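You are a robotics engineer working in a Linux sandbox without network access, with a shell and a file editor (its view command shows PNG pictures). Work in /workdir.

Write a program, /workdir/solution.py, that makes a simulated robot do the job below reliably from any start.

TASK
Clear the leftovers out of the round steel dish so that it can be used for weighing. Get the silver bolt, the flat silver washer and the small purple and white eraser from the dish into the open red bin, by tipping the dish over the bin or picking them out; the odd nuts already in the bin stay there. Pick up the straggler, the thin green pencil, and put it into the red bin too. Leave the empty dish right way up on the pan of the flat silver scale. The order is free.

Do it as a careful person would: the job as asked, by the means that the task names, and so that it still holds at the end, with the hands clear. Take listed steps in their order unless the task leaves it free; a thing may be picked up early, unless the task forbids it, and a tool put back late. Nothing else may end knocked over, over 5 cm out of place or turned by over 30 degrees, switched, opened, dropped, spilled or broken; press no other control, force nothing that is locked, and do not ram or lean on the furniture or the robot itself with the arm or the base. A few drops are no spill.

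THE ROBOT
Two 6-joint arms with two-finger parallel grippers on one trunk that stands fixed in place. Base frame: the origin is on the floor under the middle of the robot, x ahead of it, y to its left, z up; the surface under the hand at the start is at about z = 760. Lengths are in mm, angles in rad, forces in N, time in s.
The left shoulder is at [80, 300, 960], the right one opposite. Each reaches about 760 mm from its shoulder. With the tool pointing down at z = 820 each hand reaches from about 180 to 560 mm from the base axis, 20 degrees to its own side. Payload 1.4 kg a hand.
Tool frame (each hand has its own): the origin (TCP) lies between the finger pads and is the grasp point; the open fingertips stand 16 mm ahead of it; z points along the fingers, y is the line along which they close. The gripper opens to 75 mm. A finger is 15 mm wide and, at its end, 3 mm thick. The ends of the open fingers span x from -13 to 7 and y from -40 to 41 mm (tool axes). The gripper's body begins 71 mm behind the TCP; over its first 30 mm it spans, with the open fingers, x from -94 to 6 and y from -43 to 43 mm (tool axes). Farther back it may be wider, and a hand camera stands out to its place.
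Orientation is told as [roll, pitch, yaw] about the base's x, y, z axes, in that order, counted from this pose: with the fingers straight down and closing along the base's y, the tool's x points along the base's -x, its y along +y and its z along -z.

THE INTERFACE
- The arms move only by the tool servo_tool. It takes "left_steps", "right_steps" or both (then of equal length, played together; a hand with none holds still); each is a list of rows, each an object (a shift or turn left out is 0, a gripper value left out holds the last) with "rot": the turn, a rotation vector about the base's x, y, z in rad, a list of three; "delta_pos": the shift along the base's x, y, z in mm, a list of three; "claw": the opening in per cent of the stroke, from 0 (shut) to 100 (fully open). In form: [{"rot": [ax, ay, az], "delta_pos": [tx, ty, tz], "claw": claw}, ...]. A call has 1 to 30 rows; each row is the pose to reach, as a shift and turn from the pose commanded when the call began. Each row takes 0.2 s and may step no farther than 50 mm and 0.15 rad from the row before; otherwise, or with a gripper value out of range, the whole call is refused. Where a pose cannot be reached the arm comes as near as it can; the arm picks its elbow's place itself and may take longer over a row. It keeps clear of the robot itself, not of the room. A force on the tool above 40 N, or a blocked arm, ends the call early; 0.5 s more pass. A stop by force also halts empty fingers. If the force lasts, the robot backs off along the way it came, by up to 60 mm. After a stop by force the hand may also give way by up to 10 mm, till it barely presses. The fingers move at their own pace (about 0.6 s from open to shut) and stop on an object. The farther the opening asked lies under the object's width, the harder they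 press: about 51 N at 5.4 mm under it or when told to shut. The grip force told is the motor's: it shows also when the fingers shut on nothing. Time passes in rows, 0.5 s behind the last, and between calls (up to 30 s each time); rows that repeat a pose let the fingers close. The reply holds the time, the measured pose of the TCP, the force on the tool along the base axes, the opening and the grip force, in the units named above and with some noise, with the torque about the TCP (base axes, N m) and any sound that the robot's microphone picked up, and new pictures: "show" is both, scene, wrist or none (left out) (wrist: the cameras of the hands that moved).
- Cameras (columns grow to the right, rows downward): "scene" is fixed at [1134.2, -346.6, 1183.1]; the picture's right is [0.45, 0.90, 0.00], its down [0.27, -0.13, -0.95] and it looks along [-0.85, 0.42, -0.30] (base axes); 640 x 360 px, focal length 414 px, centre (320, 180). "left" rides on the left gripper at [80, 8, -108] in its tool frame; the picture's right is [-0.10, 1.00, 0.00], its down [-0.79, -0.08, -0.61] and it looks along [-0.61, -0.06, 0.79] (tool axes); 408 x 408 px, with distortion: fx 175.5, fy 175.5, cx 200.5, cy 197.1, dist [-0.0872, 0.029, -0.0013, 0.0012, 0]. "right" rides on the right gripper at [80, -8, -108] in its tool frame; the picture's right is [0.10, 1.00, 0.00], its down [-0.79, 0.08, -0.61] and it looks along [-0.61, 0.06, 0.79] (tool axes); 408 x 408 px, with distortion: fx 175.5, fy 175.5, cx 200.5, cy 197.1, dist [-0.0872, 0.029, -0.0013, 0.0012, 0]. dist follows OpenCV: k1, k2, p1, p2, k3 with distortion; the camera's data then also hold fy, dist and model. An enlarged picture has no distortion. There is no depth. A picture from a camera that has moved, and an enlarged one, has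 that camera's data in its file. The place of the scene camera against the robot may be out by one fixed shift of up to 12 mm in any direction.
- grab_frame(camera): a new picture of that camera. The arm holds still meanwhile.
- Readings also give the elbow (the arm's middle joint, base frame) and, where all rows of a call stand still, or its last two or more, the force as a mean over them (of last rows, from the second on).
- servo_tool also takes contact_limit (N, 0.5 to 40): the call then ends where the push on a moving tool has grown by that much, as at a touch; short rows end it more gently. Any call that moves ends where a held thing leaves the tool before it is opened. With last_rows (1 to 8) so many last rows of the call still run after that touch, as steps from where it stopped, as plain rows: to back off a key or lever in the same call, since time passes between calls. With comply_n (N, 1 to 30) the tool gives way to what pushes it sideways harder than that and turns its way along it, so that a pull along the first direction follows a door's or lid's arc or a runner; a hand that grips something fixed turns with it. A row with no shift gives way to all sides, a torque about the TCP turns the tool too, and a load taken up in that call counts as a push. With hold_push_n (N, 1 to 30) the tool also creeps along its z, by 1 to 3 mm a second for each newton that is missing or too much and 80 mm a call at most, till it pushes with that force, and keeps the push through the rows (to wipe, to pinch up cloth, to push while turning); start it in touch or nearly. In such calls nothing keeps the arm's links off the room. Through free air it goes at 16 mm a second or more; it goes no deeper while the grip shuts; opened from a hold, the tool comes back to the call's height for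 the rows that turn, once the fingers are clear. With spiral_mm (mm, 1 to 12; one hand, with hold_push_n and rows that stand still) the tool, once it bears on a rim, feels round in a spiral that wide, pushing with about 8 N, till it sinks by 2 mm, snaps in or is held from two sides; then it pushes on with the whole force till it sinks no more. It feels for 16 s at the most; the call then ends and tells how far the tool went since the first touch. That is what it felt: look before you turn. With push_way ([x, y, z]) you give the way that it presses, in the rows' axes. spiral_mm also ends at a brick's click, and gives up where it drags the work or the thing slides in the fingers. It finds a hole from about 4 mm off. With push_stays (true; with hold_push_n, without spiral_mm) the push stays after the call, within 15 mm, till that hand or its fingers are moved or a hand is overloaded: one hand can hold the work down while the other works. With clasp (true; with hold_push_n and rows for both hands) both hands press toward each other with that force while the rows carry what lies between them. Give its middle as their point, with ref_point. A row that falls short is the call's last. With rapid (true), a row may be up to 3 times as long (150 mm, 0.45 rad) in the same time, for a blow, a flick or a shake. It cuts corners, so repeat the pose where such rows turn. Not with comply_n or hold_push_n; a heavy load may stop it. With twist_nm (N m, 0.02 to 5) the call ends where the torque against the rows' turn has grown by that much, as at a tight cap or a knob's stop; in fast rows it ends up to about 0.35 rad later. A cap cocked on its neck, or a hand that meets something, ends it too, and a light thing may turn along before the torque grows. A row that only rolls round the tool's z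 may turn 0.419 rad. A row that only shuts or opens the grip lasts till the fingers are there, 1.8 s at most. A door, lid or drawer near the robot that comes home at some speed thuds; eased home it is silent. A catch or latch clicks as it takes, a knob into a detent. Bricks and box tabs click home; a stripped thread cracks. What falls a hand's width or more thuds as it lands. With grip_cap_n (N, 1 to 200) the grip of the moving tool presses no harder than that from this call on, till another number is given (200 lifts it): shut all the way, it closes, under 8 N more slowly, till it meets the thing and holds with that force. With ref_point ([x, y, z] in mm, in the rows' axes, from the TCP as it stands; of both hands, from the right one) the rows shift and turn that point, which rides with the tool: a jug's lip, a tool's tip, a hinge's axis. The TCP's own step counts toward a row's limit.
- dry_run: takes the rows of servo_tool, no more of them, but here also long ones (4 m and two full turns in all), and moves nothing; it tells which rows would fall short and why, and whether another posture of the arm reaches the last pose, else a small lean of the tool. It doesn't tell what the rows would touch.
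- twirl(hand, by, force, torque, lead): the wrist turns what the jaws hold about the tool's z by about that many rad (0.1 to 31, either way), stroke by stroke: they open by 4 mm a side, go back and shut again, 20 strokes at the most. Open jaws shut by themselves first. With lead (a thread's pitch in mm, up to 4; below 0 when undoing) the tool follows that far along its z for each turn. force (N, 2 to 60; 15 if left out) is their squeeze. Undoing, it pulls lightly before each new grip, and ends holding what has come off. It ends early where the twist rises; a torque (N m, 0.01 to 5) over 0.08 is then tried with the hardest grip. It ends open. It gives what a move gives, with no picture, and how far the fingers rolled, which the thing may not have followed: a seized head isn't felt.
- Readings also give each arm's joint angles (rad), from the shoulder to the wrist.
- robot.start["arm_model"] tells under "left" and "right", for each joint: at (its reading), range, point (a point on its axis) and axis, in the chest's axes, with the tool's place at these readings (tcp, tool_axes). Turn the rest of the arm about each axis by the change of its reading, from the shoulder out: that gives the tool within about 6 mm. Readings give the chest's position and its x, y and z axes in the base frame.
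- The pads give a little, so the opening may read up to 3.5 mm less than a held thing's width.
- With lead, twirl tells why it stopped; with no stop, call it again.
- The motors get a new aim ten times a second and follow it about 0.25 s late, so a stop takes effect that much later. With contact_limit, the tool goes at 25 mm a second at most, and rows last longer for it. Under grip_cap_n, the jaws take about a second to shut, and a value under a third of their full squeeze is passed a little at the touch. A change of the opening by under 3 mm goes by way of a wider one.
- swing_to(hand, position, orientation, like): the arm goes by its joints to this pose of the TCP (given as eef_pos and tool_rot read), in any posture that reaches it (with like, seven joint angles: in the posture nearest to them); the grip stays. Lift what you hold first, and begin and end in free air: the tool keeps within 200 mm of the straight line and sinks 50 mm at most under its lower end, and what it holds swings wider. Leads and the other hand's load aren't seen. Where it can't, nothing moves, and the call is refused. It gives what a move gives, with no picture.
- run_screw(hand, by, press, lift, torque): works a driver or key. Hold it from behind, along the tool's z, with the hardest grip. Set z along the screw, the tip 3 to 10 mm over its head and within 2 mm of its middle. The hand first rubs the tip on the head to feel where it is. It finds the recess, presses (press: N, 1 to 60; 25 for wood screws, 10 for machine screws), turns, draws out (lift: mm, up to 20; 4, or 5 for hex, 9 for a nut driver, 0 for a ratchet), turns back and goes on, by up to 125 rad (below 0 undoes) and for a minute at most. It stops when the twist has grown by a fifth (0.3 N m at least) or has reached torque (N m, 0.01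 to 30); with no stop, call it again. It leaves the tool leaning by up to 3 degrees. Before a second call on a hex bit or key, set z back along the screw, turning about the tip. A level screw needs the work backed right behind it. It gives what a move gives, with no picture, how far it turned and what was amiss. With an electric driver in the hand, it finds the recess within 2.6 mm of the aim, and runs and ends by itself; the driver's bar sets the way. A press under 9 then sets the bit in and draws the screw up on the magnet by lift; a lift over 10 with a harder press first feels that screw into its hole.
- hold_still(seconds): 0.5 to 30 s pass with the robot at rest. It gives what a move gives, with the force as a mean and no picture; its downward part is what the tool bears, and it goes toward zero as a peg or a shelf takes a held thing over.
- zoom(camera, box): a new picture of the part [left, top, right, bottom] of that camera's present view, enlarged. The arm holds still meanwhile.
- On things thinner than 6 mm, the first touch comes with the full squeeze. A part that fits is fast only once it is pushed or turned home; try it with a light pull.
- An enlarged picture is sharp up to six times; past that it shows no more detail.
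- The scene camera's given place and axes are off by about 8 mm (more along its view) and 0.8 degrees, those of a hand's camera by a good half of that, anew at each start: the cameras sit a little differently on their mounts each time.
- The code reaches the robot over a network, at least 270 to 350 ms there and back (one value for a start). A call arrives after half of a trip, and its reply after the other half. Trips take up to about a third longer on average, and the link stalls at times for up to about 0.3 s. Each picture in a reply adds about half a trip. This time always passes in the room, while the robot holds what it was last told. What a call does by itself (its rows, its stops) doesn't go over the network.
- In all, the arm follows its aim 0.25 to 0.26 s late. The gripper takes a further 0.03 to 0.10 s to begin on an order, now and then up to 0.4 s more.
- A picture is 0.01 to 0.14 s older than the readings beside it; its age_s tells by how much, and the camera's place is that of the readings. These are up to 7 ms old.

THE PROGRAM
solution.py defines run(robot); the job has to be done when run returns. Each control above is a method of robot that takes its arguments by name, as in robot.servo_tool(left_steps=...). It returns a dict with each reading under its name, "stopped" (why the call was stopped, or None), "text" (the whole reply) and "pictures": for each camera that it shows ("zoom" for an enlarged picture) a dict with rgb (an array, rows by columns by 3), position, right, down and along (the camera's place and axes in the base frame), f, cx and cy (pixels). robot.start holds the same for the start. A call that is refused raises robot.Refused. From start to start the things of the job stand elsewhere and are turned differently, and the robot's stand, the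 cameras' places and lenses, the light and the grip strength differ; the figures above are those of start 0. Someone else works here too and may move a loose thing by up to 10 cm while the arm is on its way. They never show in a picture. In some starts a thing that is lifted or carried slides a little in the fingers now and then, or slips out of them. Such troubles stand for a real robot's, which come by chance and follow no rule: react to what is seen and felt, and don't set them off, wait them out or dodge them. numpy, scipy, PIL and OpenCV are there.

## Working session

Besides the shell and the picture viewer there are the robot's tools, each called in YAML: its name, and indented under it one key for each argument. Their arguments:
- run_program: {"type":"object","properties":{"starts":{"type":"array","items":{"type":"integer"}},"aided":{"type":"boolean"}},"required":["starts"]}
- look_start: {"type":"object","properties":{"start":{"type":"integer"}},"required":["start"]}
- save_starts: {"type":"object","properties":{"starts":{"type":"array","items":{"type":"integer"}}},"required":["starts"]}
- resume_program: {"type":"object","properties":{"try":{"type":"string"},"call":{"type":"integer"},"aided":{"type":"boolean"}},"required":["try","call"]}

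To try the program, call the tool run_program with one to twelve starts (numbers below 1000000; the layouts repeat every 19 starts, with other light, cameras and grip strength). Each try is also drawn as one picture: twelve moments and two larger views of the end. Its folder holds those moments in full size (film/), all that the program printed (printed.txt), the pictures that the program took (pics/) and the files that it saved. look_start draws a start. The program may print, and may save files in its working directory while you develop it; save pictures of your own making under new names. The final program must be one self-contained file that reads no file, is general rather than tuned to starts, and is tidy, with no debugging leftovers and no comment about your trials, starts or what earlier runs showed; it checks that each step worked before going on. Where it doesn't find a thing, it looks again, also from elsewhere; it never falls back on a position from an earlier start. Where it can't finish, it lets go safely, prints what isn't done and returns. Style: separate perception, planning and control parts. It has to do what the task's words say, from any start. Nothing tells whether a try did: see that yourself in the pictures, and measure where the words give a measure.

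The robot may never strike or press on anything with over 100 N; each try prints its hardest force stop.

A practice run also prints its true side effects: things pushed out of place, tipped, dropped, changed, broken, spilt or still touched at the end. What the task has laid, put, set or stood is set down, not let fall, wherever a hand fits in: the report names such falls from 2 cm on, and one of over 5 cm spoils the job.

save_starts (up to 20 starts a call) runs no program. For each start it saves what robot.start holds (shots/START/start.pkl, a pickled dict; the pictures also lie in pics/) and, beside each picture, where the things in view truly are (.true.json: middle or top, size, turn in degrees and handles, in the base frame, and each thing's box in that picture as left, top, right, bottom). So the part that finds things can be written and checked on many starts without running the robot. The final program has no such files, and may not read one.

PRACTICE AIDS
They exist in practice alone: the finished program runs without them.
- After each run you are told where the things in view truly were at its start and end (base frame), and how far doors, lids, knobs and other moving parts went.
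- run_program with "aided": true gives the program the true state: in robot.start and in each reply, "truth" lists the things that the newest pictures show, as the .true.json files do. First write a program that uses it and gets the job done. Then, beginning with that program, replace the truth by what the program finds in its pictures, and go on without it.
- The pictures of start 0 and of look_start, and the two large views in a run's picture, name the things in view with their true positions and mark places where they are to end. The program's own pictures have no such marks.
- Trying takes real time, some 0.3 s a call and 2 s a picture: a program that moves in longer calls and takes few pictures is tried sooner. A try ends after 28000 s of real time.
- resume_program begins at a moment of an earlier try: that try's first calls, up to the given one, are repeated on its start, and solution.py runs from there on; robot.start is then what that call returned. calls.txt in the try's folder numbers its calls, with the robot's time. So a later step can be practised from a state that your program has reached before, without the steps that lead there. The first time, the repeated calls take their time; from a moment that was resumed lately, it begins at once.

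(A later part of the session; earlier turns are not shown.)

```bash
cd /workdir && cat src/d_*.py src/f_*.py
```

```text
# ======================================================================================
# Perception
# ======================================================================================

class Camera:
    """A pinhole camera with lens distortion; frame has x right, y down and z along the view."""

    def __init__(self, frame, focal, centre, size, distortion=None):
        self.frame, self.focal, self.centre, self.size, self.distortion = frame, focal, centre, size, distortion

    @classmethod
    def of(cls, picture):
        axes = Rotation.from_matrix(np.column_stack([picture[k] for k in ("right", "down", "along")])).as_matrix()
        return cls(pose(picture["position"], axes), np.array([picture["f"], picture.get("fy", picture["f"])]),
                   np.array([picture["cx"], picture["cy"]]) - 0.5, np.array(picture["rgb"].shape[1::-1]), picture.get("dist"))

    def at(self, frame):
        return Camera(frame, self.focal, self.centre, self.size, self.distortion)

    @property
    def place(self):
        return self.frame[:3, 3]

    def bend(self, flat):
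        if self.distortion is None:
            return flat
        k1, k2, p1, p2, k3 = self.distortion
        x, y = flat[..., 0], flat[..., 1]
        r2 = np.minimum(x * x + y * y, 6.0)
        gain = 1 + r2 * (k1 + r2 * (k2 + r2 * k3))
        return np.stack([x * gain + 2 * p1 * x * y + p2 * (r2 + 2 * x * x), y * gain + p1 * (r2 + 2 * y * y) + 2 * p2 * x * y], -1)

    def project(self, points):
        """Pixels of points; those behind the camera land far outside the picture."""
        local = (points - self.place) @ self.frame[:3, :3]
        pixels = self.bend(local[..., :2] / np.maximum(local[..., 2:], 1.0)) * self.focal + self.centre
        return np.where(local[..., 2:] > 1.0, np.clip(pixels, -9000, 9000), -9000.0)

    def rays(self, pixels):
        bent = (np.asarray(pixels, float) - self.centre) / self.focal
        flat = bent.copy()
        for _ in range(10):
            flat += bent - self.bend(flat)
        return unit(np.concatenate([flat, np.ones_like(flat[..., :1])], axis=-1) @ self.frame[:3, :3].T)

    def on_level(self, pixels, height):
        """Where the pixels' rays meet a level plane."""
        rays = self.rays(pixels)
        return self.place + rays * ((height - self.place[2]) / np.minimum(rays[..., 2:], -0.02))

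    def sees(self, pixels, border=0):
        return np.all((pixels >= border) & (pixels <= self.size - 1 - border), axis=-1)


def sample(image, pixels):
    """The image's values at pixels of any shape; 0 outside."""
    flat = np.asarray(pixels, np.float32).reshape(-1, 2)
    padded = np.pad(flat, ((0, -len(flat) % 1024), (0, 0))).reshape(-1, 1024, 2)
    values = cv2.remap(image, padded, None, cv2.INTER_LINEAR)
    return values.reshape((-1,) + image.shape[2:])[:len(flat)].reshape(np.shape(pixels)[:-1] + image.shape[2:])


def free_mask(camera, solid_balls):
    """1 at the pixels where none of the balls is in the way, else 0."""
    hidden = np.zeros(camera.size[::-1], np.uint8)
    around = heading(np.arange(10) * np.pi / 5) @ camera.frame[:3, :3].T
    for *centre, radius in solid_balls:
        if (centre - camera.place) @ camera.frame[:3, 2] > radius + 8:
            outline = camera.project(centre + (radius + 3) * around)
            cv2.fillConvexPoly(hidden, cv2.convexHull(outline.astype(np.int32)), 1)
    return 1.0 - cv2.dilate(hidden, np.ones((5, 5), np.uint8)).astype(np.float32)


def doubled(vectors):
    """Plane vectors with their angles doubled, so that opposite ones become the same."""
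    x, y = vectors[..., 0], vectors[..., 1]
    return np.stack([x * x - y * y, 2 * x * y], axis=-1)


def edge_directions(image, contrast):
    """The doubled normals of the image's edges; they are 1 long where an edge is clear."""
    slope = np.dstack([cv2.Sobel(image, cv2.CV_32F, 1, 0), cv2.Sobel(image, cv2.CV_32F, 0, 1)]) / 8
    return doubled(slope) / (np.sum(slope ** 2, axis=-1, keepdims=True) + contrast ** 2)


class View:
    """A picture with its camera, its colours made neutral and the robot's own parts masked out.

    doubts tell by how much the camera's tilt and height, and so the things' sizes, may be off; tool is the hand that carries it.
    """

    def __init__(self, picture, camera, robot_balls, doubts, tool=None):
        self.camera, self.tool = camera, tool
        self.pivot = camera.place if tool is None else tool[:3, 3]
        self.tilt_doubt, self.height_doubt, self.size_doubt = doubts
        self.free = free_mask(camera, robot_balls)
        rgb = cv2.GaussianBlur(picture["rgb"].astype(np.float32), (0, 0), 0.7)
        top, low = rgb.max(axis=2), rgb.min(axis=2)
        plain = (top > 70) & (top < 245) & (top - low < 0.25 * top)
        if plain.sum() > 500:
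            rgb *= 1 / np.median(rgb[plain] / rgb[plain].mean(axis=1, keepdims=True), axis=0)
        r, g, b = np.moveaxis(rgb, -1, 0)
        self.rgb, self.grey = rgb, np.log(rgb.mean(axis=2) + 30)
        self.red = np.clip(((r - np.maximum(g, b)) / (r + 12) - 0.12) / 0.2, 0, 1) * (g - b < 0.3 * (r - b))
        self.red = self.red.astype(np.float32)
        self.green, self.tint = (g - np.maximum(r, b)) / (g + 15), (g - (r + b) / 2) / (g + 15)
        self.purple = ((np.minimum(b - g, 2.5 * (r - g)) / (b + 15) > 0.2) & (b > r)).astype(np.float32)
        self.edges = edge_directions(self.grey, 0.02) * self.free[..., None]
        self.fields = {}

    def open_at(self, pixels):
        return sample(self.free, pixels) > 0.99

    def values(self, image, points):
        """The image's values at those of the points that are in sight."""
        pixels = self.camera.project(points)
        return sample(image, pixels)[self.open_at(pixels)]

    def edge_field(self, blur):
        """The edge directions, smoothed, less those of their wider surroundings."""
        if blur not in self.fields:
            self.fields[blur] = cv2.GaussianBlur(self.edges, (0, 0), blur) - 0.7 * cv2.GaussianBlur(self.edges, (0, 0), 3 * blur + 3)
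        return self.fields[blur]

    def edge_map(self, height, low, high, cell):
        """The edge directions on a level plane, seen from above."""
        x, y = np.meshgrid(np.arange(low[0], high[0], cell), np.arange(low[1], high[1], cell))
        pixels = self.camera.project(np.stack([x, y, np.full_like(x, height)], axis=-1))
        usable = cv2.erode(self.open_at(pixels).astype(np.uint8), np.ones((5, 5), np.uint8))
        return edge_directions(cv2.GaussianBlur(sample(self.grey, pixels), (0, 0), 0.6), 0.025) * usable[..., None]

    def misread(self, tilt):
        """The shift of a thing's seeming pose when the camera is tilted against its reading (about x and y)."""
        spin = turn(tilt @ np.eye(3)[:2])
        return pose(self.pivot - spin @ self.pivot, spin)


class Outline:
    """Points on a thing's edges, with the edges' directions, in the thing's frame."""

    def __init__(self, lines, step):
        pieces = [(a + share * (b - a), unit(b - a), number)
                  for number, line in enumerate(lines) for a, b in zip(np.array(line[:-1], float), np.array(line[1:], float))
                  for count in [max(1, round(np.linalg.norm(b - a) / step))] for share in (np.arange(count) + 0.5) / count]
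        self.points, self.along, self.line = (np.array(part) for part in zip(*pieces))

    def seen_by(self, camera, frame, which=slice(None)):
        """The points' pixels and the edges' normals there."""
        pixels = camera.project(apply(frame, self.points[which]))
        along = unit(camera.project(apply(frame, self.points[which] + self.along[which])) - pixels)
        return pixels, np.stack([along[..., 1], -along[..., 0]], axis=-1)


def loop(points):
    return np.vstack([points, points[:1]])


def falling_edges(image, pixels, normals, reach):
    """How far along each normal the image falls off best, and how clearly (0 to 1)."""
    steps = np.arange(-reach - 1.0, reach + 1.01, 0.5)
    along = normals[:, ::-1] * (1, -1)
    spots = pixels[:, None, None] + steps[:, None, None] * normals[:, None, None] + np.arange(-2, 3)[:, None] * along[:, None, None]
    profile = sample(image, spots).mean(axis=2)
    slope, steps = np.maximum(profile[:, :-4] - profile[:, 4:], 0) / 2, steps[2:-2]
    peak = np.pad((slope[:, 1:-1] >= slope[:, :-2]) & (slope[:, 1:-1] >= slope[:, 2:]), ((0, 0), (1, 1)))
    clarity = peak * slope / (slope + 0.1)
    best = np.argmax(clarity * np.exp(-0.5 * (steps / reach) ** 2), axis=1)
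    return steps[best], clarity[np.arange(len(best)), best]


class Eyes:
    """Turns the robot's pictures into views, and learns how far the hands and their cameras are from their readings."""

    SCENE_DOUBTS, FIRST_DOUBTS, LATER_DOUBTS = (0.014, 10.0, 0.025), (0.055, 12.0, 0.06), (0.035, 9.0, 0.05)

    def __init__(self, link, hands):
        self.link, self.hands = link, hands
        self.mount_errors, self.sags, self.given = {side: [] for side in HANDS}, {}, {}
        for side, hand in hands.items():
            picture = link.reading["pictures"][side]
            camera = Camera.of(picture)
            self.given[side] = camera.at(inverse(hand.reading) @ camera.frame)
            self.learn_mount(hand, picture)

    def learn_mount(self, hand, picture):
        error = mount_error(picture, hand.reading) if hand.width > STROKE - 1 else None
        if error is not None:
            self.mount_errors[hand.side].append(error)

    def mount_shift(self, hand):
        return np.median(self.mount_errors[hand.side] or [np.zeros(3)], axis=0)

    def learn_pose(self, hand, sighting, level):
        """Corrects the hand's tilt and height by a clear sighting of a thing that stands on a known level."""
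        share = 0.5 if hand.side in self.sags else 0.9
        hand.arm.tilt = hand.arm.tilt + share * sighting.tilt @ hand.arm.swung(hand.tool)
        self.sags[hand.side] = (1 - share) * self.sag(hand) + share * (sighting.frame[2, 3] - level)

    def sag(self, hand):
        """How much lower than it reads a hand truly is; things seem that much higher to it."""
        return self.sags.get(hand.side, 0.0)

    def hand_camera(self, hand):
        """A hand's camera in its tool frame."""
        return self.given[hand.side].at(shifted(self.given[hand.side].frame, self.mount_shift(hand)))

    def view_of(self, name, picture, with_load=True):
        hand, camera = self.hands.get(name), Camera.of(picture)
        solids = [other.balls() for other in self.hands.values() if other is not hand]
        if hand is None:
            return View(picture, camera, np.vstack(solids), self.SCENE_DOUBTS)
        solids.append(moved_balls(hand.tool, hand.balls_in_view(with_load)))
        camera = camera.at(hand.tool @ shifted(inverse(hand.reading) @ camera.frame, self.mount_shift(hand)))
        return View(picture, camera, np.vstack(solids), self.LATER_DOUBTS if name in self.sags else self.FIRST_DOUBTS, hand.tool)

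    def view(self, name, with_load=True):
        """A new view from the camera of that name."""
        picture = self.link.call("grab_frame", camera=name)["pictures"][name]
        if name in self.hands:
            self.learn_mount(self.hands[name], picture)
        return self.view_of(name, picture, with_load)
```

```bash
cd /workdir && cat src/e_*.py
```

```text
class Sighting:
    """A thing found in one view.

    frame is its level pose as the arm's readings would place it, tilt the turn by which the
    camera truly differs from its reading, support how much of the outline in view the picture
    bears out, and seen how much of the outline is in view.
    """

    def __init__(self, frame, support, seen, tilt=(0.0, 0.0)):
        self.frame, self.support, self.seen, self.tilt = frame, support, seen, -np.append(tilt, 0)

    @property
    def weight(self):
        return self.support * min(1.0, self.seen / 0.7)

    def seeming(self, view):
        """The pose at which the thing shows to the view's camera."""
        return view.misread(-self.tilt[:2]) @ self.frame


def weight(sighting):
    return sighting.weight if sighting else 0.0


def line_through(points):
    """The middle and the direction of the straight line that fits the points best."""
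    middle = points.mean(axis=0)
    return middle, np.linalg.svd(points - middle, full_matrices=False)[2][0]


def nudged(frame, numbers):
    """A pose shifted by the first three numbers and turned about the vertical by the fourth."""
    return pose(frame[:3, 3] + numbers[..., :3], about(UP, numbers[..., 3]) @ frame[:3, :3])


class Shape:
    """How one kind of thing shows in a view. A kind gives rough guesses and fits a pose near each."""

    def find(self, view, height, low, high):
        """The best sighting of the thing standing at that height between two corners, or None."""
        guesses = list(self.guesses(view, height, np.asarray(low, float), np.asarray(high, float)))
        return self.near(view, max(guesses, key=lambda guess: weight(self.fit(view, guess)))) if guesses else None

    def near(self, view, guess):
        """The best sighting of the thing at or close to a pose, or None."""
        return max((self.fit(view, shifted(guess, by)) for by in np.vstack([np.zeros(3), ring(14, 0, 5)])), key=weight)


class SteelShape(Shape):
    """A thing that mirrors its surroundings. Poses are sampled to find the one that lies best on the edges."""

    CELL, CLEAR = 3.0, 0.45

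    def showing(self, view, frame):
        """Which points of the outline the thing itself does not hide."""
        return np.arange(len(self.outline.points))

    def search(self, view, place, spread, oddness=lambda numbers: 0):
        """The numbers, about spread from 0 and not too odd, for which place(numbers) fits best; the support; the share seen."""
        random, which = np.random.default_rng(0), self.showing(view, place(np.zeros(6)))
        draws = random.normal(size=(4000, 6))
        for blur, keep, jitter, step in ((3.5, 150, 0.25, 3), (2.5, 60, 0.12, 2), (1.5, 30, 0.06, 2), (1.0, 15, 0.03, 1), (1.0, 1, 0, 1)):
            pixels, normals = self.outline.seen_by(view.camera, place(draws * spread), which[::step])
            scores = np.sum(sample(view.edge_field(blur), pixels) * doubled(normals), axis=-1).mean(axis=-1)
            scores -= 0.002 * (np.sum(draws ** 2, axis=1) + oddness(draws * spread))
            best = np.argsort(-scores)[:keep]
            draws = np.vstack([draws[best], np.repeat(draws[best], 1200 // keep, axis=0) + jitter * random.normal(size=(1200, 6))])
        numbers, seen = draws[0] * spread, view.open_at(pixels[best[0]]).mean()
        return numbers, scores[best[0]] / self.CLEAR / max(seen, 0.3) * self.likeness(view, place(numbers)), seen

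    def fit(self, view, guess):
        """Samples shifts, distances, turns and camera tilts; whatever the tilt, the top stays near the guess's line of sight."""
        def level_pose(numbers):
            sight = apply(inverse(view.misread(numbers[..., 4:])), [view.camera.place, guess[:3, 3] + UP * self.HEIGHT])
            top = sight[..., 1, :] + numbers[..., 2:3] * (sight[..., 1, :] - sight[..., 0, :])
            return pose(top - UP * self.HEIGHT + numbers[..., :3] * (1, 1, 0), about(UP, numbers[..., 3]) @ guess[:3, :3])

        numbers, support, seen = self.search(
            view, lambda numbers: view.misread(numbers[..., 4:]) @ level_pose(numbers),
            np.array([9, 9, view.size_doubt, self.YAW_DOUBT, view.tilt_doubt, view.tilt_doubt]),
            lambda numbers: ((level_pose(numbers)[..., 2, 3] - guess[2, 3]) / view.height_doubt) ** 2)
        frame = level_pose(numbers)
        steepness = unit(view.camera.place - frame[:3, 3] - UP * self.HEIGHT)[2]
        return Sighting(frame, support * np.clip(steepness / 0.2, 0, 1), seen, numbers[4:])

    def votes(self, edges, frame):
        """How well the thing's top edge, turned and scaled by frame, fits the edge map at each cell."""
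        points, along = self.top.points @ frame[:2].T / self.CELL, unit(self.top.along @ frame[:2].T)
        half = int(np.abs(points).max()) + 4
        kernel = np.zeros((2 * half + 1, 2 * half + 1, 2), np.float32)
        cells = np.round(points).astype(int) + half
        np.add.at(kernel, (cells[:, 1], cells[:, 0]), -doubled(along) / len(points))
        return sum(cv2.filter2D(part, -1, weights, borderType=cv2.BORDER_CONSTANT)
                   for part, weights in zip(cv2.split(edges), cv2.split(cv2.GaussianBlur(kernel, (0, 0), 0.9))))

    def peaks(self, votes, low, count):
        """The x, y and layer of the strongest separate peaks in a stack of vote maps."""
        best = votes.max(axis=0)
        rows, columns = np.nonzero((best == ndimage.maximum_filter(best, 5)) & (best > 0.08))
        order = np.argsort(-best[rows, columns])[:count]
        return [(*(low + self.CELL * np.array([columns[i], rows[i]])), votes[:, rows[i], columns[i]].argmax()) for i in order]


def colourless_share(view, points):
    """The share of the visible points where the picture has hardly any colour and is not black."""
    colours = view.values(view.rgb, points)
    if len(colours) == 0:
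        return 0.0
    return np.mean((np.ptp(colours, axis=1) < 0.25 * colours.max(axis=1)) & (colours.max(axis=1) > 35))


class DishShape(SteelShape):
    HEIGHT, YAW_DOUBT = DISH_HEIGHT, 0.0
    top = Outline([loop(ring(DISH_RADIUS, DISH_HEIGHT - 1, 144))], 20)
    outline = Outline([loop(ring(DISH_RADIUS, DISH_HEIGHT - 1, 72)), loop(ring(62, 9, 40)), loop(ring(63, 9, 40))], 20)

    def sight_lines(self, view, frame, points):
        """The ways from points of the dish to the camera, and how far from its axis they pass the rim's level."""
        to_eye = apply(inverse(frame), view.camera.place[None])[0] - points
        at_rim = points + to_eye * ((DISH_HEIGHT - points[..., 2:]) / np.maximum(to_eye[..., 2:], 1.0))
        return to_eye, np.hypot(at_rim[..., 0], at_rim[..., 1])

    def showing(self, view, frame):
        """The rim, the floor's edge where it shows inside the rim, and the wall's foot where it shows outside."""
        points, line = self.outline.points, self.outline.line
        to_eye, radius = self.sight_lines(view, frame, points)
        facing = np.sum(to_eye * (unit(points * (1, 1, 0)) - UP * np.tan(DISH_FLARE)), axis=1) > 0
        return np.flatnonzero((line == 0) | ((line == 1) & (radius < DISH_RADIUS - 5)) | ((line == 2) & facing & (radius > DISH_RADIUS + 5)))

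    def likeness(self, view, frame):
        inside = np.vstack([ring(radius, DISH_HEIGHT, 16) for radius in (30, 50, 65)])
        return np.clip(colourless_share(view, apply(frame, inside)) / 0.65, 0, 1)

    def guesses(self, view, height, low, high):
        edges = view.edge_map(height + DISH_HEIGHT, low - 90, high + 90, self.CELL)
        votes = np.array([self.votes(edges, np.eye(3) * size) for size in np.exp(view.size_doubt * np.linspace(-2, 2, 7))])
        return [flat_pose(x, y, height, 0) for x, y, _ in self.peaks(votes, low - 90, 7)]

    def fit_held(self, view, grip):
        """How the dish hangs in the fingers, where it may have slid and swung, and how well the picture bears that out."""
        def fit_near(start):
            def held(numbers):
                return pose(numbers[..., :3], turn(numbers[..., 3:])) @ inverse(start)

            numbers, support, seen = self.search(view, lambda numbers: view.tool @ held(numbers), np.array([4, 2, 4, 0.05, 0.08, 0.05]))
            return inverse(held(numbers)), support * min(1.0, seen / 0.6)

        at_tip = pose((0, 0, FINGERTIP))
        fits = [fit_near(shifted(grip, -slide * DISH_WALL) @ at_tip @ pose(axes=turn((0, swing, 0))) @ inverse(at_tip))
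                for slide in (0, 9) for swing in (0, -0.2, 0.2, -0.4, 0.4)]
        return fit_near(max(fits, key=lambda fit: fit[1] - 0.15 * gap(fit[0], grip)[1])[0])

    def contents(self, view, frame):
        """The points, in the base frame, where something shows on the dish's floor."""
        floor = np.stack([*np.meshgrid(*[np.arange(-64.0, 65)] * 2), np.full((129, 129), DISH_FLOOR)], axis=-1)
        pixels = view.camera.project(apply(frame, floor))
        usable = view.open_at(pixels) & (self.sight_lines(view, frame, floor)[1] < DISH_RADIUS - 10) & (np.hypot(*floor.T[:2]) < 52)
        grey = sample(view.grey, pixels)
        detail = np.abs(cv2.GaussianBlur(grey, (0, 0), 1.0) - cv2.GaussianBlur(grey, (0, 0), 2.5))
        return apply(frame, floor[usable & ((detail > 0.03) | (sample(view.purple, pixels) > 0.5))])


class ScaleShape(SteelShape):
    HEIGHT, YAW_DOUBT = SCALE_SIZE[2], 0.05
    EDGE = loop(np.vstack([(SCALE_SIZE / (2, 2, 1) - (19, 19, 1)) * (x, y, 1) + 19 * heading((k + np.linspace(0, 1, 5)) * np.pi / 2)
                           for k, (x, y) in enumerate(((1, 1), (-1, 1), (-1, -1), (1, -1)))]))
    DISPLAY = loop(np.array([(-30, -99, 18), (30, -99, 18), (30, -75, 18), (-30, -75, 18)]))
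    BUTTON = loop(ring(9, 20, 10) + (55, -87, 0))
    top = Outline([EDGE], 3)
    outline = Outline([EDGE, DISPLAY, BUTTON], 7)

    def likeness(self, view, frame):
        """The face is plain grey, with a greenish display at its front."""
        face = view.values(view.tint, apply(frame, np.column_stack(grid(np.linspace(-70, 70, 6), np.linspace(-65, 95, 7), (18,)))))
        display = view.values(view.tint, apply(frame, np.column_stack(grid(np.linspace(-25, 25, 8), (-94, -87, -80), (18,)))))
        if len(face) < 8:
            return 0.0
        marked = 0.8 if len(display) < 12 else np.clip(0.4 + (display.mean() - np.median(face)) / 0.04, 0.4, 1)
        return np.clip(np.mean(np.abs(face) < 0.05) / 0.85, 0, 1) ** 2 * marked

    def guesses(self, view, height, low, high):
        edges = view.edge_map(height + SCALE_SIZE[2], low - 140, high + 140, self.CELL)
        layers = list(itertools.product(np.radians(np.arange(0, 180, 4)), np.exp(view.size_doubt * np.linspace(-1.5, 1.5, 4))))
        votes = np.array([self.votes(edges, about(UP, yaw) * size) for yaw, size in layers])
        return [flat_pose(x, y, height, layers[layer][0] + flip) for x, y, layer in self.peaks(votes, low - 140, 5) for flip in (0, np.pi)]


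class BinShape(Shape):
    """The bin is fitted by the outline of the red patch that it makes."""

    corners = np.array([(x * (BIN_SIZE[0] / 2 - BIN_TAPER * (1 - z)), y * (BIN_SIZE[1] / 2 - BIN_TAPER * (1 - z)), z * BIN_SIZE[2])
                        for x, y, z in itertools.product((-1, 1), (-1, 1), (0, 1))])
    lip = corners[[0, 4]] + (corners[[1, 5]] - corners[[0, 4]]) * BIN_FRONT / BIN_SIZE[2]
    outline = Outline([corners[[0, 1, 3, 7, 5, 4, 6, 2, 0, 4]], corners[[2, 3]], corners[[6, 7]], lip], 8)
    FACES = np.array([np.vstack([corners[[4, 0]], lip]), corners[[0, 1, 3, 2]], corners[[4, 5, 7, 6]],
                      corners[[2, 3, 7, 6]], corners[[0, 2, 6, 4]]])
    LABEL = np.array([[(-55, -116, 28), (55, -116, 28), (55, -116, 55), (-55, -116, 55)]], float)

    def cover(self, camera, frame, faces, shrink=1):
        """The mask of the pixels that the faces fill, in a picture shrunk by that much."""
        mask = np.zeros(camera.size[::-1] // shrink, np.uint8)
        share = np.arange(4)[:, None] / 4
        rims = (faces[:, :, None] * (1 - share) + np.roll(faces, -1, axis=1)[:, :, None] * share).reshape(len(faces), -1, 3)
        for rim in camera.project(apply(frame, rims)):
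            rim = rim[rim[:, 0] > -9000]
            if len(rim) > 2:
                cv2.fillPoly(mask, [np.round((rim + 0.5) / shrink * 4 - 2).astype(np.int32)], 1, shift=2)
        return mask

    def red_patch(self, view):
        """The large red patches and the mask of usable pixels, both at half size."""
        free = cv2.resize(view.free, None, fx=0.5, fy=0.5, interpolation=cv2.INTER_AREA) > 0.99
        red = cv2.resize(view.red, None, fx=0.5, fy=0.5, interpolation=cv2.INTER_AREA) > 0.5
        labels, count = ndimage.label(ndimage.binary_dilation(red, iterations=2))
        sizes = np.bincount(labels[red], minlength=count + 1)
        return red & free & (sizes[labels] >= max(0.15 * sizes.max(), 60)), free

    def overlap(self, view, frame, red, free):
        """How well the red patch and the bin at that pose cover each other, from 0 to 1."""
        cover = self.cover(view.camera, frame, self.FACES, 2)
        if apply(inverse(frame), view.camera.place[None])[0, 1] < -BIN_SIZE[1] / 2:
            cover &= 1 - self.cover(view.camera, frame, self.LABEL, 2)
        cover = (cover > 0) & free
        return (cover & red).sum() / max((cover | red).sum(), 1)

    def shows_inside(self, view, frame, mask):
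        """How many pixels of a mask lie within the bin's opening."""
        return int(np.sum((mask > 0.5) & (view.free > 0) & (self.cover(view.camera, frame, self.corners[None, [1, 3, 7, 5]]) > 0)))

    def guesses(self, view, height, low, high):
        red, free = self.red_patch(view)
        if red.sum() < 150:
            return []
        middle = view.camera.on_level(2 * np.argwhere(red).mean(axis=0)[::-1], height + 60)
        found = []
        for yaw in np.radians(np.arange(0, 360, 30)):
            state = np.array([middle[0], middle[1], yaw])
            score = self.overlap(view, flat_pose(*state[:2], height, yaw), red, free)
            for size in (32, 16, 8, 4):
                for _ in range(4):
                    trials = state + np.vstack([np.eye(3), -np.eye(3)]) * (size, size, size / 130)
                    scores = [self.overlap(view, flat_pose(x, y, height, angle), red, free) for x, y, angle in trials]
                    if max(scores) <= score:
                        break
                    state, score = trials[np.argmax(scores)], max(scores)
            found.append((score, state))
        found.sort(key=lambda entry: -entry[0])
        frames = [flat_pose(x, y, height, yaw) for _, (x, y, yaw) in found[:4]]
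        return frames + [frames[0] @ flat_pose(0, 0, 0, np.pi)]

    def match(self, view, frame, reach):
        """The points on the bin's contour, where the picture shows them, their normals, clarity and share."""
        pixels, normals = self.outline.seen_by(view.camera, frame)
        cover = self.cover(view.camera, frame, self.FACES).astype(np.float32)
        inward = sample(cover, pixels + 3 * normals) - sample(cover, pixels - 3 * normals)
        contour, normals = np.abs(inward) > 0.7, -normals * np.sign(inward)[:, None]
        which = np.flatnonzero(contour & view.open_at(pixels + (reach + 1) * normals) & view.open_at(pixels - (reach + 1) * normals))
        if len(which) < 12:
            return None
        offset, clarity = falling_edges(view.red, pixels[which], normals[which], reach)
        seen = len(which) / (contour.sum() + np.sum(~view.camera.sees(pixels, 3)) / 2)
        return which, pixels[which] + offset[:, None] * normals[which], normals[which], clarity, seen

    def fit(self, view, guess):
        """Draws the contour from a guess onto the nearest edges of the red."""
        def place(numbers):
            return view.misread(numbers[..., 4:]) @ nudged(guess, numbers)

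        doubt = np.array([40, 40, view.height_doubt, 0.3, view.tilt_doubt, view.tilt_doubt])
        numbers, probes = np.zeros(6), np.vstack([np.zeros(6), np.diag(doubt * 1e-3)])
        for reach in (9, 6, 6, 4, 3, 2, 2):
            matched = self.match(view, place(numbers), reach)
            if matched is None:
                return None
            which, found, normals, clarity, seen = matched
            for _ in range(3):
                misses = np.sum((view.camera.project(apply(place(numbers + probes), self.outline.points[which])) - found) * normals, -1)
                slopes = (misses[1:] - misses[0]).T * 1e3
                weights = clarity ** 2 / (1 + (misses[0] / max(0.8, reach / 3)) ** 2) * min(1, 40 / len(which)) / max(0.6, reach / 5) ** 2
                normal = slopes.T @ (weights[:, None] * slopes) + np.eye(6)
                numbers = numbers - doubt * np.linalg.solve(normal, slopes.T @ (weights * misses[0]) + numbers / doubt)
        support = np.mean(np.minimum(clarity / 0.6, 1) * np.exp(-0.5 * misses[0] ** 2)) - 0.004 * np.sum((numbers / doubt) ** 2)
        likeness = np.clip(self.overlap(view, place(numbers), *self.red_patch(view)) / 0.95, 0, 1) ** 3
        return Sighting(nudged(guess, numbers), support * likeness, seen, numbers[4:])


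class PencilShape(Shape):
    """The pencil shows as a thin green line with a wooden point at one end, a ferrule at the other."""

    GREEN_LENGTH, GREEN_OFFSET = 128.0, 5.0

    def guesses(self, view, height, low, high):
        labels, _ = ndimage.label((view.green > 0.085) & (view.free > 0), np.ones((3, 3)))
        for number in np.flatnonzero(np.bincount(labels.ravel())[1:] >= 20) + 1:
            points = view.camera.on_level(np.argwhere(labels == number)[:, ::-1], height + PENCIL_RADIUS)
            middle, along = line_through(points)
            if np.all(middle[:2] > low - 60) and np.all(middle[:2] < high + 60):
                yield flat_pose(*middle[:2], height, np.arctan2(along[1], along[0]))

    def strip(self, view, middle, along, steps):
        """The greenness across the line at each step along it, and where the line is in view."""
        spine = middle + steps[:, None] * along
        pixels = view.camera.project(spine)
        run = unit(view.camera.project(spine + along) - pixels)
        depth = np.maximum((spine - view.camera.place) @ view.camera.frame[:3, 2], 30)
        across = run[:, ::-1] * (1, -1) * np.maximum(view.camera.focal[0] * PENCIL_RADIUS / depth, 1.5)[:, None]
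        spots = pixels[:, None] + np.linspace(-4, 4, 17)[:, None] * across[:, None]
        return spots, sample(view.green, spots), view.open_at(pixels)

    def fit(self, view, guess):
        middle, along, height = guess[:3, 3] + UP * PENCIL_RADIUS, guess[:3, 0], guess[2, 3]
        steps = np.arange(-180.0, 181.0, 2.0)
        for _ in range(3):
            spots, green, in_view = self.strip(view, middle, along, steps)
            core, flanks = green[:, 6:11].max(axis=1), np.maximum(green[:, :2].mean(axis=1), green[:, -2:].mean(axis=1))
            thin = in_view & (core > 0.07) & (core > flanks + 0.06)
            if thin.sum() < 8:
                return None
            thin &= core > 0.4 * np.median(core[thin])
            runs, _ = ndimage.label(ndimage.binary_closing(thin, np.ones(21)))
            thin &= runs == np.bincount(runs[thin]).argmax()
            if thin.sum() < 8:
                return None
            weights = np.maximum(green[thin, 3:14] - 0.4 * core[thin, None], 0)
            centres = np.sum(spots[thin, 3:14] * weights[..., None], axis=1) / weights.sum(axis=1)[:, None]
            points = view.camera.on_level(centres, height + PENCIL_RADIUS)
            middle, along = line_through(points)
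        first, last = np.sort((points - middle) @ along)[[0, -1]] + (-1, 1)
        beyond = view.camera.project(middle + np.array([first - np.arange(3, 11, 2), last + np.arange(3, 11, 2)])[..., None] * along)
        ends = view.open_at(beyond).all(axis=1)
        colours = sample(view.rgb, beyond).mean(axis=1)
        wooden = (colours[:, 0] - colours[:, 2]) / (colours[:, 0] + 15)
        length, doubt = last - first, 0.2 if view.tool is None else 0.35
        if ends.all():
            centre, point_ahead = (first + last) / 2, wooden[1] > wooden[0]
            support = np.exp(-0.5 * (np.log(length / self.GREEN_LENGTH) / doubt) ** 2)
        else:
            centre = first + self.GREEN_LENGTH / 2 if ends[0] else last - self.GREEN_LENGTH / 2 if ends[1] else 0.0
            point_ahead = wooden[0] < 0.15 if ends[0] else wooden[1] > 0.15
            support = np.exp(-0.5 * (np.log(max(length / self.GREEN_LENGTH, 1)) / doubt) ** 2) * min(1.0, length / 50)
        middle = middle + centre * along
        along = along if point_ahead else -along
        x, y, _ = middle - self.GREEN_OFFSET * along
        evenness = np.clip(2.6 * thin.sum() / (np.ptp(steps[thin]) + 2), 0, 1)
        return Sighting(flat_pose(x, y, height, np.arctan2(along[1], along[0])), support * evenness, (0.3, 0.5, 1.0)[ends.sum()])


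class PartShape(Shape):
    """A bolt, washer or eraser shows as a small lone patch, silver or purple, on the plain bench."""


SHAPES = {"bin": BinShape(), "dish": DishShape(), "scale": ScaleShape(), "pencil": PencilShape(), "part": PartShape()}


def newcomers(before, now, solids):
    return []


def find_fingertips(picture, expected):
    """The pixels of the two open fingertips near the expected ones, or None if they don't stand out."""
    rows, columns = np.mgrid[-20:41, -30:31] / 2.0
    bright = cv2.resize(np.log(picture["rgb"].max(axis=2).astype(np.float32) + 10), None, fx=2, fy=2, interpolation=cv2.INTER_CUBIC)
    tips = []
    for outward, (column, row) in zip((-1, 1), np.round(2 * expected).astype(int)):
        wedge = (rows > 0) & (outward * columns > -1 - 0.15 * rows) & (outward * columns < 1 + 0.6 * rows)
        window = np.minimum(bright[row - 70:row + 91, column - 80:column + 81], np.float32(np.log(140)))
        scores = cv2.matchTemplate(window, cv2.GaussianBlur(1 - wedge.astype(np.float32), (0, 0), 1.5), cv2.TM_CCOEFF_NORMED)
        _, best, _, (right, down) = cv2.minMaxLoc(scores)
        if best < 0.85:
            return None
        tips.append((np.array([column + right - 50, row + down - 50]) - 0.5) / 2)
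    return np.array(tips)


def mount_error(picture, tool):
    """How far a hand camera truly sits from its given place (tool axes), told by the open fingertips."""
    camera = Camera.of(picture)
    camera = camera.at(inverse(tool) @ camera.frame)
    tips = np.array([(8.0, side * (STROKE / 2 + 1.5), FINGERTIP - 2) for side in (-1, 1)])
    pixels = find_fingertips(picture, camera.project(tips))
    if pixels is None:
        return None
    across = np.array([np.eye(3) - np.outer(ray, ray) for ray in camera.rays(pixels)])
    error = np.linalg.solve(across.sum(axis=0), np.einsum("nij,nj->i", across, tips - camera.place))
    return error if np.linalg.norm(error) < 25 else None
```

```bash
cd /workdir && cat src/p_*.py
```

```text
# ======================================================================================
# Planning
# ======================================================================================

class Obstacles:
    """The known solids of the room, and how far balls stay from them."""

    FAR = 60.0

    def __init__(self, things, other_arm=None):
        self.boxes = [(np.eye(4), (-45, -385, 850), (135, 385, 925)), (np.eye(4), (-60, -60, 0), (60, 60, 1600))]
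        self.dish = things.get("dish")
        self.other_arm = other_arm
        if things.get("bin") is not None:
            x, y, z = BIN_SIZE / (2, 2, 1)
            self.boxes += [(things["bin"], low, high) for low, high in (
                ((-x, -y, 0), (BIN_WALL - x, y, z)), ((x - BIN_WALL, -y, 0), (x, y, z)),
                ((-x, y - BIN_WALL, 0), (x, y, z)), ((-x, y - 14, z - 28), (x, y, z)),
                ((-x, -y, 0), (x, BIN_WALL - y, BIN_FRONT)))]
        if things.get("scale") is not None:
            x, y, z = SCALE_SIZE / (2, 2, 1)
            self.boxes.append((things["scale"], (-x, -y, 0), (x, y, z)))

    def distance(self, centres, radii):
        """The least gap for each set of balls; centres is sets x balls x 3."""
        out = np.full(centres.shape[:-1], self.FAR)
        radii = np.broadcast_to(radii, out.shape)
        for frame, low, high in self.boxes:
            near = centres[..., 2] - radii < frame[2, 3] + high[2] + self.FAR
            local = (centres[near] - frame[:3, 3]) @ frame[:3, :3]
            beyond = np.maximum(np.subtract(low, local), local - high)
            away = np.linalg.norm(np.maximum(beyond, 0), axis=-1) + np.minimum(beyond.max(axis=-1), 0)
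            out[near] = np.minimum(out[near], away - radii[near])
        if self.dish is not None:
            local = (centres - self.dish[:3, 3]) @ self.dish[:3, :3]
            wall = DISH_RADIUS - np.clip(DISH_HEIGHT - local[..., 2], 0, 30) * np.tan(DISH_FLARE)
            beyond = np.stack([np.hypot(local[..., 0], local[..., 1]) - wall, local[..., 2] - DISH_HEIGHT], axis=-1)
            away = np.linalg.norm(np.maximum(beyond, 0), axis=-1) + np.minimum(beyond.max(axis=-1), 0)
            out = np.minimum(out, away - radii)
        if self.other_arm is not None:
            for *centre, radius in self.other_arm:
                out = np.minimum(out, np.linalg.norm(centres - centre, axis=-1) - radius - radii)
        return out.min(axis=-1)


class Planner:
    """Finds grasps, pours, places and ways for one arm among given obstacles."""

    LEAST_SLACK, CLUTTER, MOST_LEAN = 0.08, 30.0, np.radians(40)
    HOVERS, EASY_LEVERAGE = (105.0, 50.0), 2000.0
    TIP_IN_DISH = np.array([64.0, 0.0, 19.0])
    POUR_TILTS = np.radians([30, 55, 75, 95, 110, 122])
    LIP_HEIGHTS = np.arange(70.0, 231.0, 16.0)

    def __init__(self, arm, things, other_arm=None, tried=()):
        self.arm, self.things, self.other_arm, self.tried = arm, things, other_arm, tried

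    def obstacles(self, *without):
        return Obstacles({name: frame for name, frame in self.things.items() if name not in without}, self.other_arm)

    def room(self, tools, obstacles, opening, load=None, floor=None):
        """The slack of the joints and the gap to the obstacles for each tool pose.

        load is balls in the tool frame, one set for all poses or one for each. With floor, the
        fingers and the load have to stay over that height too. The gap is -99 out of reach.
        """
        shape = tools.shape[:-2]
        tools = tools.reshape(-1, 4, 4)
        q = self.arm.inverse(tools)
        slack, gaps = self.arm.slack(q), np.full(len(tools), -99.0)
        reachable = np.flatnonzero(slack > 0)
        fingers = finger_balls(opening)
        if load is not None and load.ndim > 2:
            load = np.broadcast_to(load, shape + load.shape[-2:]).reshape(len(tools), -1, 4)
        for start in range(0, len(reachable), 1000):
            some = reachable[start:start + 1000]
            groups = [(*self.arm.link_balls(q[some]), TABLE), (apply(tools[some], BODY_BALLS[:, :3]), BODY_BALLS[:, 3], TABLE),
                      (apply(tools[some], fingers[:, :3]), fingers[:, 3], floor)]
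            if load is not None:
                held = load[some] if load.ndim > 2 else load
                groups.append((apply(tools[some], held[..., :3]), held[..., 3], floor))
            least = np.full(len(some), np.inf)
            for centres, radii, lowest in groups:
                least = np.minimum(least, obstacles.distance(centres, radii))
                if lowest is not None:
                    least = np.minimum(least, (centres[..., 2] - radii).min(axis=-1) - lowest)
            gaps[some] = least
        return slack.reshape(shape), gaps.reshape(shape)

    def merit(self, slack, gaps, enough_gap, least_gap):
        """0 for ample room, lower for less, and minus infinity for too little."""
        value = -3.0 * np.maximum(0.3 - slack, 0) - 1.5 * np.maximum(1 - gaps / enough_gap, 0)
        return np.where((slack >= self.LEAST_SLACK) & (gaps >= least_gap), value, -np.inf)

    # ---- ways through free air ----

    def joint_way(self, points):
        """Tool poses along straight lines in joint space through the given angles."""
        q = [points[0][None]]
        for a, b in zip(points[:-1], points[1:]):
            fine = self.arm.forward(np.linspace(a, b, 9))
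            travel = np.linalg.norm(np.diff(fine[:, :3, 3], axis=0), axis=1).max() * 8
            spin = np.linalg.norm(turn_vector(fine[1:, :3, :3] @ np.swapaxes(fine[:-1, :3, :3], 1, 2)), axis=1).max() * 8
            q.append(np.linspace(a, b, int(max(travel / 30, spin / 0.11)) + 2)[1:])
        return self.arm.forward(np.vstack(q))

    def way(self, start, goal, opening, load=None, upright=None, margin=25.0):
        """Tool poses from start to goal that keep clear; upright is a tool-frame axis to keep up."""
        obstacles = self.obstacles()
        first, last = self.arm.inverse(start), self.arm.inverse(goal)
        ends = np.array([start, goal])
        end_slack, end_gaps = self.room(ends, obstacles, opening, load, TABLE + self.CLUTTER)
        random = np.random.default_rng(0)
        best, best_lack = None, np.inf
        for attempt in range(120):
            vias = []
            if attempt:
                lift, spread = 0.06 * (1 + (attempt - 1) % 8), 0.02 * ((attempt - 1) // 8)
                for share in (0.08, 0.92):
                    via = first + share * (last - first) + lift * np.array([0, -0.8, -0.5, 0.9, 0, 0])
                    via += spread * random.normal(size=6)
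                    via[2] = max(via[2], 0.45)
                    vias.append(np.clip(via, self.arm.limits[:, 0] + 0.12, self.arm.limits[:, 1] - 0.12))
            tools = self.joint_way([first, *vias, last])
            slack, gaps = self.room(tools, obstacles, opening, load, TABLE + self.CLUTTER)
            from_ends = np.linalg.norm(tools[:, None, :3, 3] - ends[:, :3, 3], axis=-1)
            wanted = np.minimum(margin, (end_gaps - 2 + 0.25 * from_ends).min(axis=1))
            lack = max(0.0, (wanted - gaps).max()) + 500 * max(0.0, min(end_slack.min(), 0.05) - slack.min() - 0.01)
            if upright is not None:
                lean = np.arccos(np.clip((tools[:, :3, :3] @ upright)[:, 2], -1, 1))
                lack += 100 * max(0.0, lean.max() - max(self.MOST_LEAN, lean[0], lean[-1]) - 0.02)
            if lack < best_lack:
                best, best_lack = tools[1:], lack
            if lack == 0:
                break
        return best if best_lack < margin - 8 else None

    def way_out(self, tool, opening, load=None):
        """Tool poses that lead up and away from wherever the hand is."""
        inward = unit((self.arm.base - tool[:3, 3]) * (1, 1, 0))
        back, aside, tilt = grid((-15, 0, 20, 45), (-25, 0, 25), (0, 0.15, 0.3))
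        rise = np.clip(TABLE + 170 - tool[2, 3], 30, 150)
        ends = tool[:3, 3] + back[:, None] * inward + aside[:, None] * np.cross(UP, inward) + UP * rise
        share = np.linspace(0.1, 1, 10)[:, None, None]
        tools = pose(tool[:3, 3] + share * (ends - tool[:3, 3]), turn(share * np.cross(UP, inward) * tilt[:, None]) @ tool[:3, :3])
        slack, gaps = self.room(tools, self.obstacles(), opening, load)
        merit = np.minimum(gaps, 20).mean(axis=0) + 100 * np.minimum(slack.min(axis=0), 0.1) - 5 * tilt - 0.05 * np.hypot(back, aside)
        return tools[:, np.argmax(merit)]

    def parking(self):
        """A pose with the arm folded and swung out to its own side."""
        side = np.sign(self.arm.base[1])
        return pose(self.arm.base * (1, 1, 0) + (150, side * 200, TABLE + 230), about(UP, side * np.pi / 4) @ TOOL_DOWN)

    def search_places(self):
        """Places on the bench that this hand looks at when a thing is missing."""
        side = np.sign(self.arm.base[1])
        return [pose(self.arm.base * (1, 1, 0) + 430 * heading(side * angle) + UP * TABLE) for angle in np.radians([-35.0, 5, 45, 85])]

    def look(self, points, distance, camera, hiding, near, load=None, upright=None, earlier=()):
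        """(merit, tool pose) for the best view of the points, close to a given pose in the joints.

        camera and the balls that hide a part of its picture are in the tool frame. Views like
        those from the earlier camera places are avoided.
        """
        tilt, toward, roll, far = grid(np.radians([0, 14, 28, 42, 56]), np.radians(np.arange(0, 360, 30)),
                                       np.radians(np.arange(0, 360, 20)), (1.0, 1.25))
        slant, centre = turn(np.cross(heading(toward), UP) * tilt[:, None]), points.mean(axis=0)
        axes = slant @ about(UP, roll) @ TOOL_DOWN @ turn((0, 0.2, 0))
        eyes = centre + slant[:, :, 2] * distance * far[:, None]
        tools = pose(eyes - axes @ camera.place, axes)
        merit = self.merit(*self.room(tools, self.obstacles(), STROKE, load, TABLE + self.CLUTTER), 45, 30)
        if upright is not None:
            merit[(axes @ upright)[:, 2] < np.cos(self.MOST_LEAN)] = -np.inf
        visible = sample(free_mask(camera, hiding), camera.project(apply(inverse(tools), points))).mean(axis=1)
        sight = centre + 30 * UP + unit(eyes - centre)[:, None] * np.arange(60.0, 240, 20)[:, None]
        blocked = np.clip(1 - self.obstacles("dish", "scale").distance(sight, 0.0) / 50, 0, 1) * (centre[2] < TABLE + 50)
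        travel = np.abs(self.arm.inverse(tools) - self.arm.inverse(near)) @ (1.0, 0.6, 0.6, 0.5, 0.6, 0.4)
        merit += 4 * (visible - 1) - 0.8 * tilt - 0.8 * (far - 1) - blocked - 0.25 * travel
        for eye in earlier:
            merit -= 2 * np.clip(1 - np.linalg.norm(eyes - eye, axis=1) / 130, 0, 1)
        return merit.max(), tools[np.argmax(merit)]

    # ---- taking and leaving ----

    def rank_grasps(self, tools, grips, bonus, obstacles, opening, enough_gap, least_gap):
        """(merit, tool pose, grip) for the grasps that can be come at and lifted from, the best first."""
        stages = np.stack([tools, shifted(tools, UP * LIFT), *[hover_over(tools, height) for height in self.HOVERS]])
        slack, gaps = self.room(stages, obstacles, opening)
        merit = bonus + self.merit(slack.min(axis=0), gaps.min(axis=0), enough_gap, least_gap)
        for tried in self.tried:
            alike = np.linalg.norm(tools[:, :3, 3] - tried[:3, 3], axis=1) / 40 + np.abs(tools - tried)[:, :3, :3].max(axis=(1, 2)) / 0.5
            merit -= 0.4 * np.clip(1.2 - alike, 0, 1)
        return [(merit[i], tools[i], grips[i]) for i in np.argsort(-merit) if np.isfinite(merit[i])]

    def grasp(self, name, spot, for_bin=False, contents=()):
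        """(merit, tool pose, grip) of the best grasp for taking a thing to the bin, if asked for, and then to spot."""
        best, onward = (-np.inf, None, None), {}
        after = Planner(self.arm, {other: frame for other, frame in self.things.items() if other != name})
        for merit, tool, grip in self.dish_grasps(contents) if name == "dish" else self.lying_grasps(name):
            if merit > best[0] and grip.tobytes() not in onward:
                onward[grip.tobytes()] = after.onward_merit(name, grip, spot, for_bin)
                best = max(best, (merit + onward[grip.tobytes()], tool, grip), key=lambda plan: plan[0])
        return best

    def onward_merit(self, name, grip, spot, for_bin):
        """How well a grip serves for what comes next. A lying thing may be a little off along its length."""
        if name != "dish" and for_bin:
            return min(self.into_bin(name, shifted(grip, (off, 0, 0)))[0] for off in (-8, 8))
        placing = self.place(name, grip, all_round(spot))[0]
        return self.pour(grip)[0] + max(placing, -2.0) if for_bin else placing

    def place(self, name, grip, frames, near=None):
        """(merit, tool pose) for setting the held thing down at one of the poses, on an edge if need be."""
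        swings = np.array([0, -0.15, 0.15, -0.3, 0.3, -0.45, 0.45])[:, None]
        tools, load = frames @ grip @ pose(axes=about((0, 1, 0), swings)), moved_balls(inverse(grip), THING_BALLS[name])
        tools = shifted(tools, UP * (frames[:, 2, 3] - (apply(tools, load[:, :3])[..., 2] - load[:, 3]).min(axis=-1))[..., None])
        slack, gaps = self.room(np.stack([tools, shifted(tools, UP * 45), hover_over(tools, 45)]), self.obstacles(), OPENINGS[name])
        merit = self.merit(slack.min(axis=0), gaps.min(axis=0), 25, 7) - 8 * np.abs(swings)
        beside = self.obstacles("scale") if name == "dish" else self.obstacles()
        merit -= np.clip(1 - beside.distance(apply(tools, load[:, :3]), load[:, 3]) / 15, 0, None)
        leverage = THING_WEIGHTS[name] * np.linalg.norm(frames[:, :2, 3] - self.arm.base[:2], axis=-1)
        merit -= np.maximum(leverage - self.EASY_LEVERAGE, 0) / 150
        detour = 0 if near is None else 0.003 * np.linalg.norm((tools - near)[..., :2, 3], axis=-1)
        best = np.unravel_index(np.argmax(merit - detour), merit.shape)
        return merit[best], tools[best]

    # ---- the dish ----

    def rim_grip(self, outward, lean):
        """The tool pose in the frame of a dish that is pinched at its rim on that frame's x."""
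        y = outward * np.cross(DISH_WALL, (0, 1, 0))
        axes = np.column_stack([np.cross(y, DISH_WALL), y, DISH_WALL]) @ turn((0, -lean, 0))
        return pose(self.TIP_IN_DISH - axes[:, 2] * FINGERTIP, axes)

    def dish_grasps(self, contents):
        """The ranked ways to pinch the rim of the standing dish, with the inner finger clear of its contents."""
        around, outward, lean = grid(np.radians(np.arange(0, 360, 15)), (-1, 1), np.radians([20, 35, 48]))
        grips = np.array([self.rim_grip(*choice) for choice in zip(outward, lean)])
        tools = pose(self.things["dish"][:3, 3], about(UP, around)) @ grips
        inner = apply(tools, [(-4, 0, FINGERTIP)])[:, 0] - heading(around) * OPENINGS["dish"] / 2
        apart = np.linalg.norm(inner[:, None, :2] - np.reshape(contents, (-1, 3))[:, :2], axis=-1).min(axis=1, initial=99)
        bonus = -0.3 * np.abs(lean - np.radians(20)) - 0.5 * np.clip(1 - apart / 16, 0, 1)
        return self.rank_grasps(tools, grips, bonus, self.obstacles("dish"), OPENINGS["dish"], 25, 7)

    def pour(self, grip):
        """(merit, tool poses) for tipping the held dish with its lowest lip over the bin's middle."""
        options = [self.pour_over_lip(grip, lip_at) for lip_at in np.radians(np.arange(70, 291, 20))]
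        return max(options, key=lambda option: option[0])

    def pour_over_lip(self, grip, lip_at):
        """The best pour over one point of the rim; at each tilt the dish may swivel, rise or sink."""
        bin_frame, obstacles = self.things["bin"], self.obstacles()
        toward, height = grid(np.radians(np.arange(0, 360, 12)), self.LIP_HEIGHTS)
        aim = apply(bin_frame, (0, 12, 0) - heading(toward) * (14, 25, 0) + UP * height[:, None])
        tilted = about(UP, toward + yaw_of(bin_frame)) @ about((0, 1, 0), self.POUR_TILTS)[:, None] @ about(UP, -lip_at)
        tools = pose(aim - tilted @ (DISH_RADIUS * heading(lip_at) + UP * DISH_HEIGHT), tilted) @ grip
        q = self.arm.inverse(tools)
        if not (self.arm.slack(q) >= self.LEAST_SLACK).any(axis=1).all():
            return -np.inf, None
        load = moved_balls(inverse(grip), THING_BALLS["dish"])
        spilling = (self.POUR_TILTS > np.radians(70))[:, None]
        merit = (self.merit(*self.room(tools, obstacles, 3.0, load), 28, 18)
                 + spilling * 0.1 * np.sin(toward) - np.where(spilling, 0.012, 0.002) * (height - self.LIP_HEIGHTS[0]))
        total, choices = merit[0], []
        for stage in range(1, len(merit)):
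            step = np.abs(q[stage][:, None] - q[stage - 1][None]).max(axis=-1)
            swivel = np.abs(wrap(toward[:, None] - toward[None]))
            reach = total[None] - 4 * np.maximum(step - 0.45, 0) - 0.6 * swivel ** 2 - 0.003 * np.abs(height[:, None] - height[None])
            reach[step > 0.9] = -np.inf
            choices.append(reach.argmax(axis=1))
            total = reach.max(axis=1) + merit[stage]
        if not np.isfinite(total.max()):
            return -np.inf, None
        picks = [total.argmax()]
        for choice in choices[::-1]:
            picks.insert(0, choice[picks[0]])
        keys = tools[np.arange(len(picks)), picks]
        path = np.vstack([keys[:1]] + [blend(a, b, 15, 0.07) for a, b in zip(keys[:-1], keys[1:])])
        slack, gaps = self.room(path, obstacles, 3.0, load)
        if slack.min() < 0.05 or gaps.min() < 13:
            return -np.inf, None
        return total.max() / 4 - 0.2 * abs(np.sin(lip_at)), path

    # ---- the pencil and stray parts ----

    def lying_grasps(self, name):
        """The ranked ways to pinch a thing that lies on the bench."""
        along, flip, lean, side = grid((-30, -15, 0, 15, 30) if name == "pencil" else (0,), (0, np.pi),
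                                       np.radians([-20, -10, 0, 10, 20, 30, 40]), np.radians([-12, 0, 12]))
        axes = about((0, 1, 0), -lean) @ TOOL_DOWN
        grips = pose(along[:, None] * (1.0, 0, 0) - axes[:, :, 2] * FINGERTIP + UP * 1.0, axes)
        tools = self.things[name] @ pose(axes=about(UP, flip) @ about((1, 0, 0), side)) @ grips
        bonus = -0.004 * np.abs(along) - 0.3 * np.abs(lean - 0.1) - 2.0 * np.abs(side)
        return self.rank_grasps(tools, grips, bonus, self.obstacles(), OPENINGS[name], 16, 4)

    def into_bin(self, name, grip):
        """(merit, tool pose low in the bin, tool pose over the bin) for the held thing."""
        x, y, end, skew, dip, roll = grid((-16, 0, 16), (-14, -7, 0, 8), (-np.pi / 2, np.pi / 2), np.radians([-12, 0, 12]),
                                          np.radians([-20, -12, -6, 0, 6, 12, 20]), np.radians([-24, -12, 0, 12, 24]))
        axes = about(UP, end + skew) @ about((0, 1, 0), dip) @ about((1, 0, 0), roll)
        height = 6 + np.abs(np.sin(dip)) * THING_BALLS[name][:, 0].max()
        tools = self.things["bin"] @ pose(np.column_stack([x, y, height]), axes) @ grip
        load, obstacles = moved_balls(inverse(grip), THING_BALLS[name]), self.obstacles()
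        slack, gaps = self.room(tools, obstacles, OPENINGS_IN_BIN[name], load)
        merit = self.merit(slack, gaps, 20, 5) - 2.0 * np.abs(dip) - 6.0 * dip ** 2 - 0.3 * np.abs(roll)
        best = (-np.inf, None, None)
        for i in np.argsort(-merit)[:12]:
            if merit[i] <= best[0]:
                break
            inward = unit((self.arm.base - tools[i, :3, 3]) * (1, 1, 0))
            for tilt in (0.0, 0.12, 0.24, 0.36):
                over = shifted(tools[i], UP * (BIN_SIZE[2] + 22))
                over[:3, :3] = turn(np.cross(UP, inward) * tilt) @ over[:3, :3]
                slack, gaps = self.room(blend(over, tools[i], 15), obstacles, OPENINGS_IN_BIN[name], load)
                value = merit[i] + 0.5 * self.merit(slack.min(), gaps.min(), 20, 4) - 0.2 * tilt
                if value > best[0]:
                    best = (value, tools[i], over)
        return best


def hover_over(tool, distance):
    """The tool pose drawn back by that far, halfway between straight up and along the fingers."""
    return shifted(tool, distance * unit(UP - tool[..., :3, 2]))


def all_round(spot):
    """Level poses at a spot, turned every way."""
    return pose(spot, about(UP, np.radians(np.arange(0, 360, 7.5))))
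```

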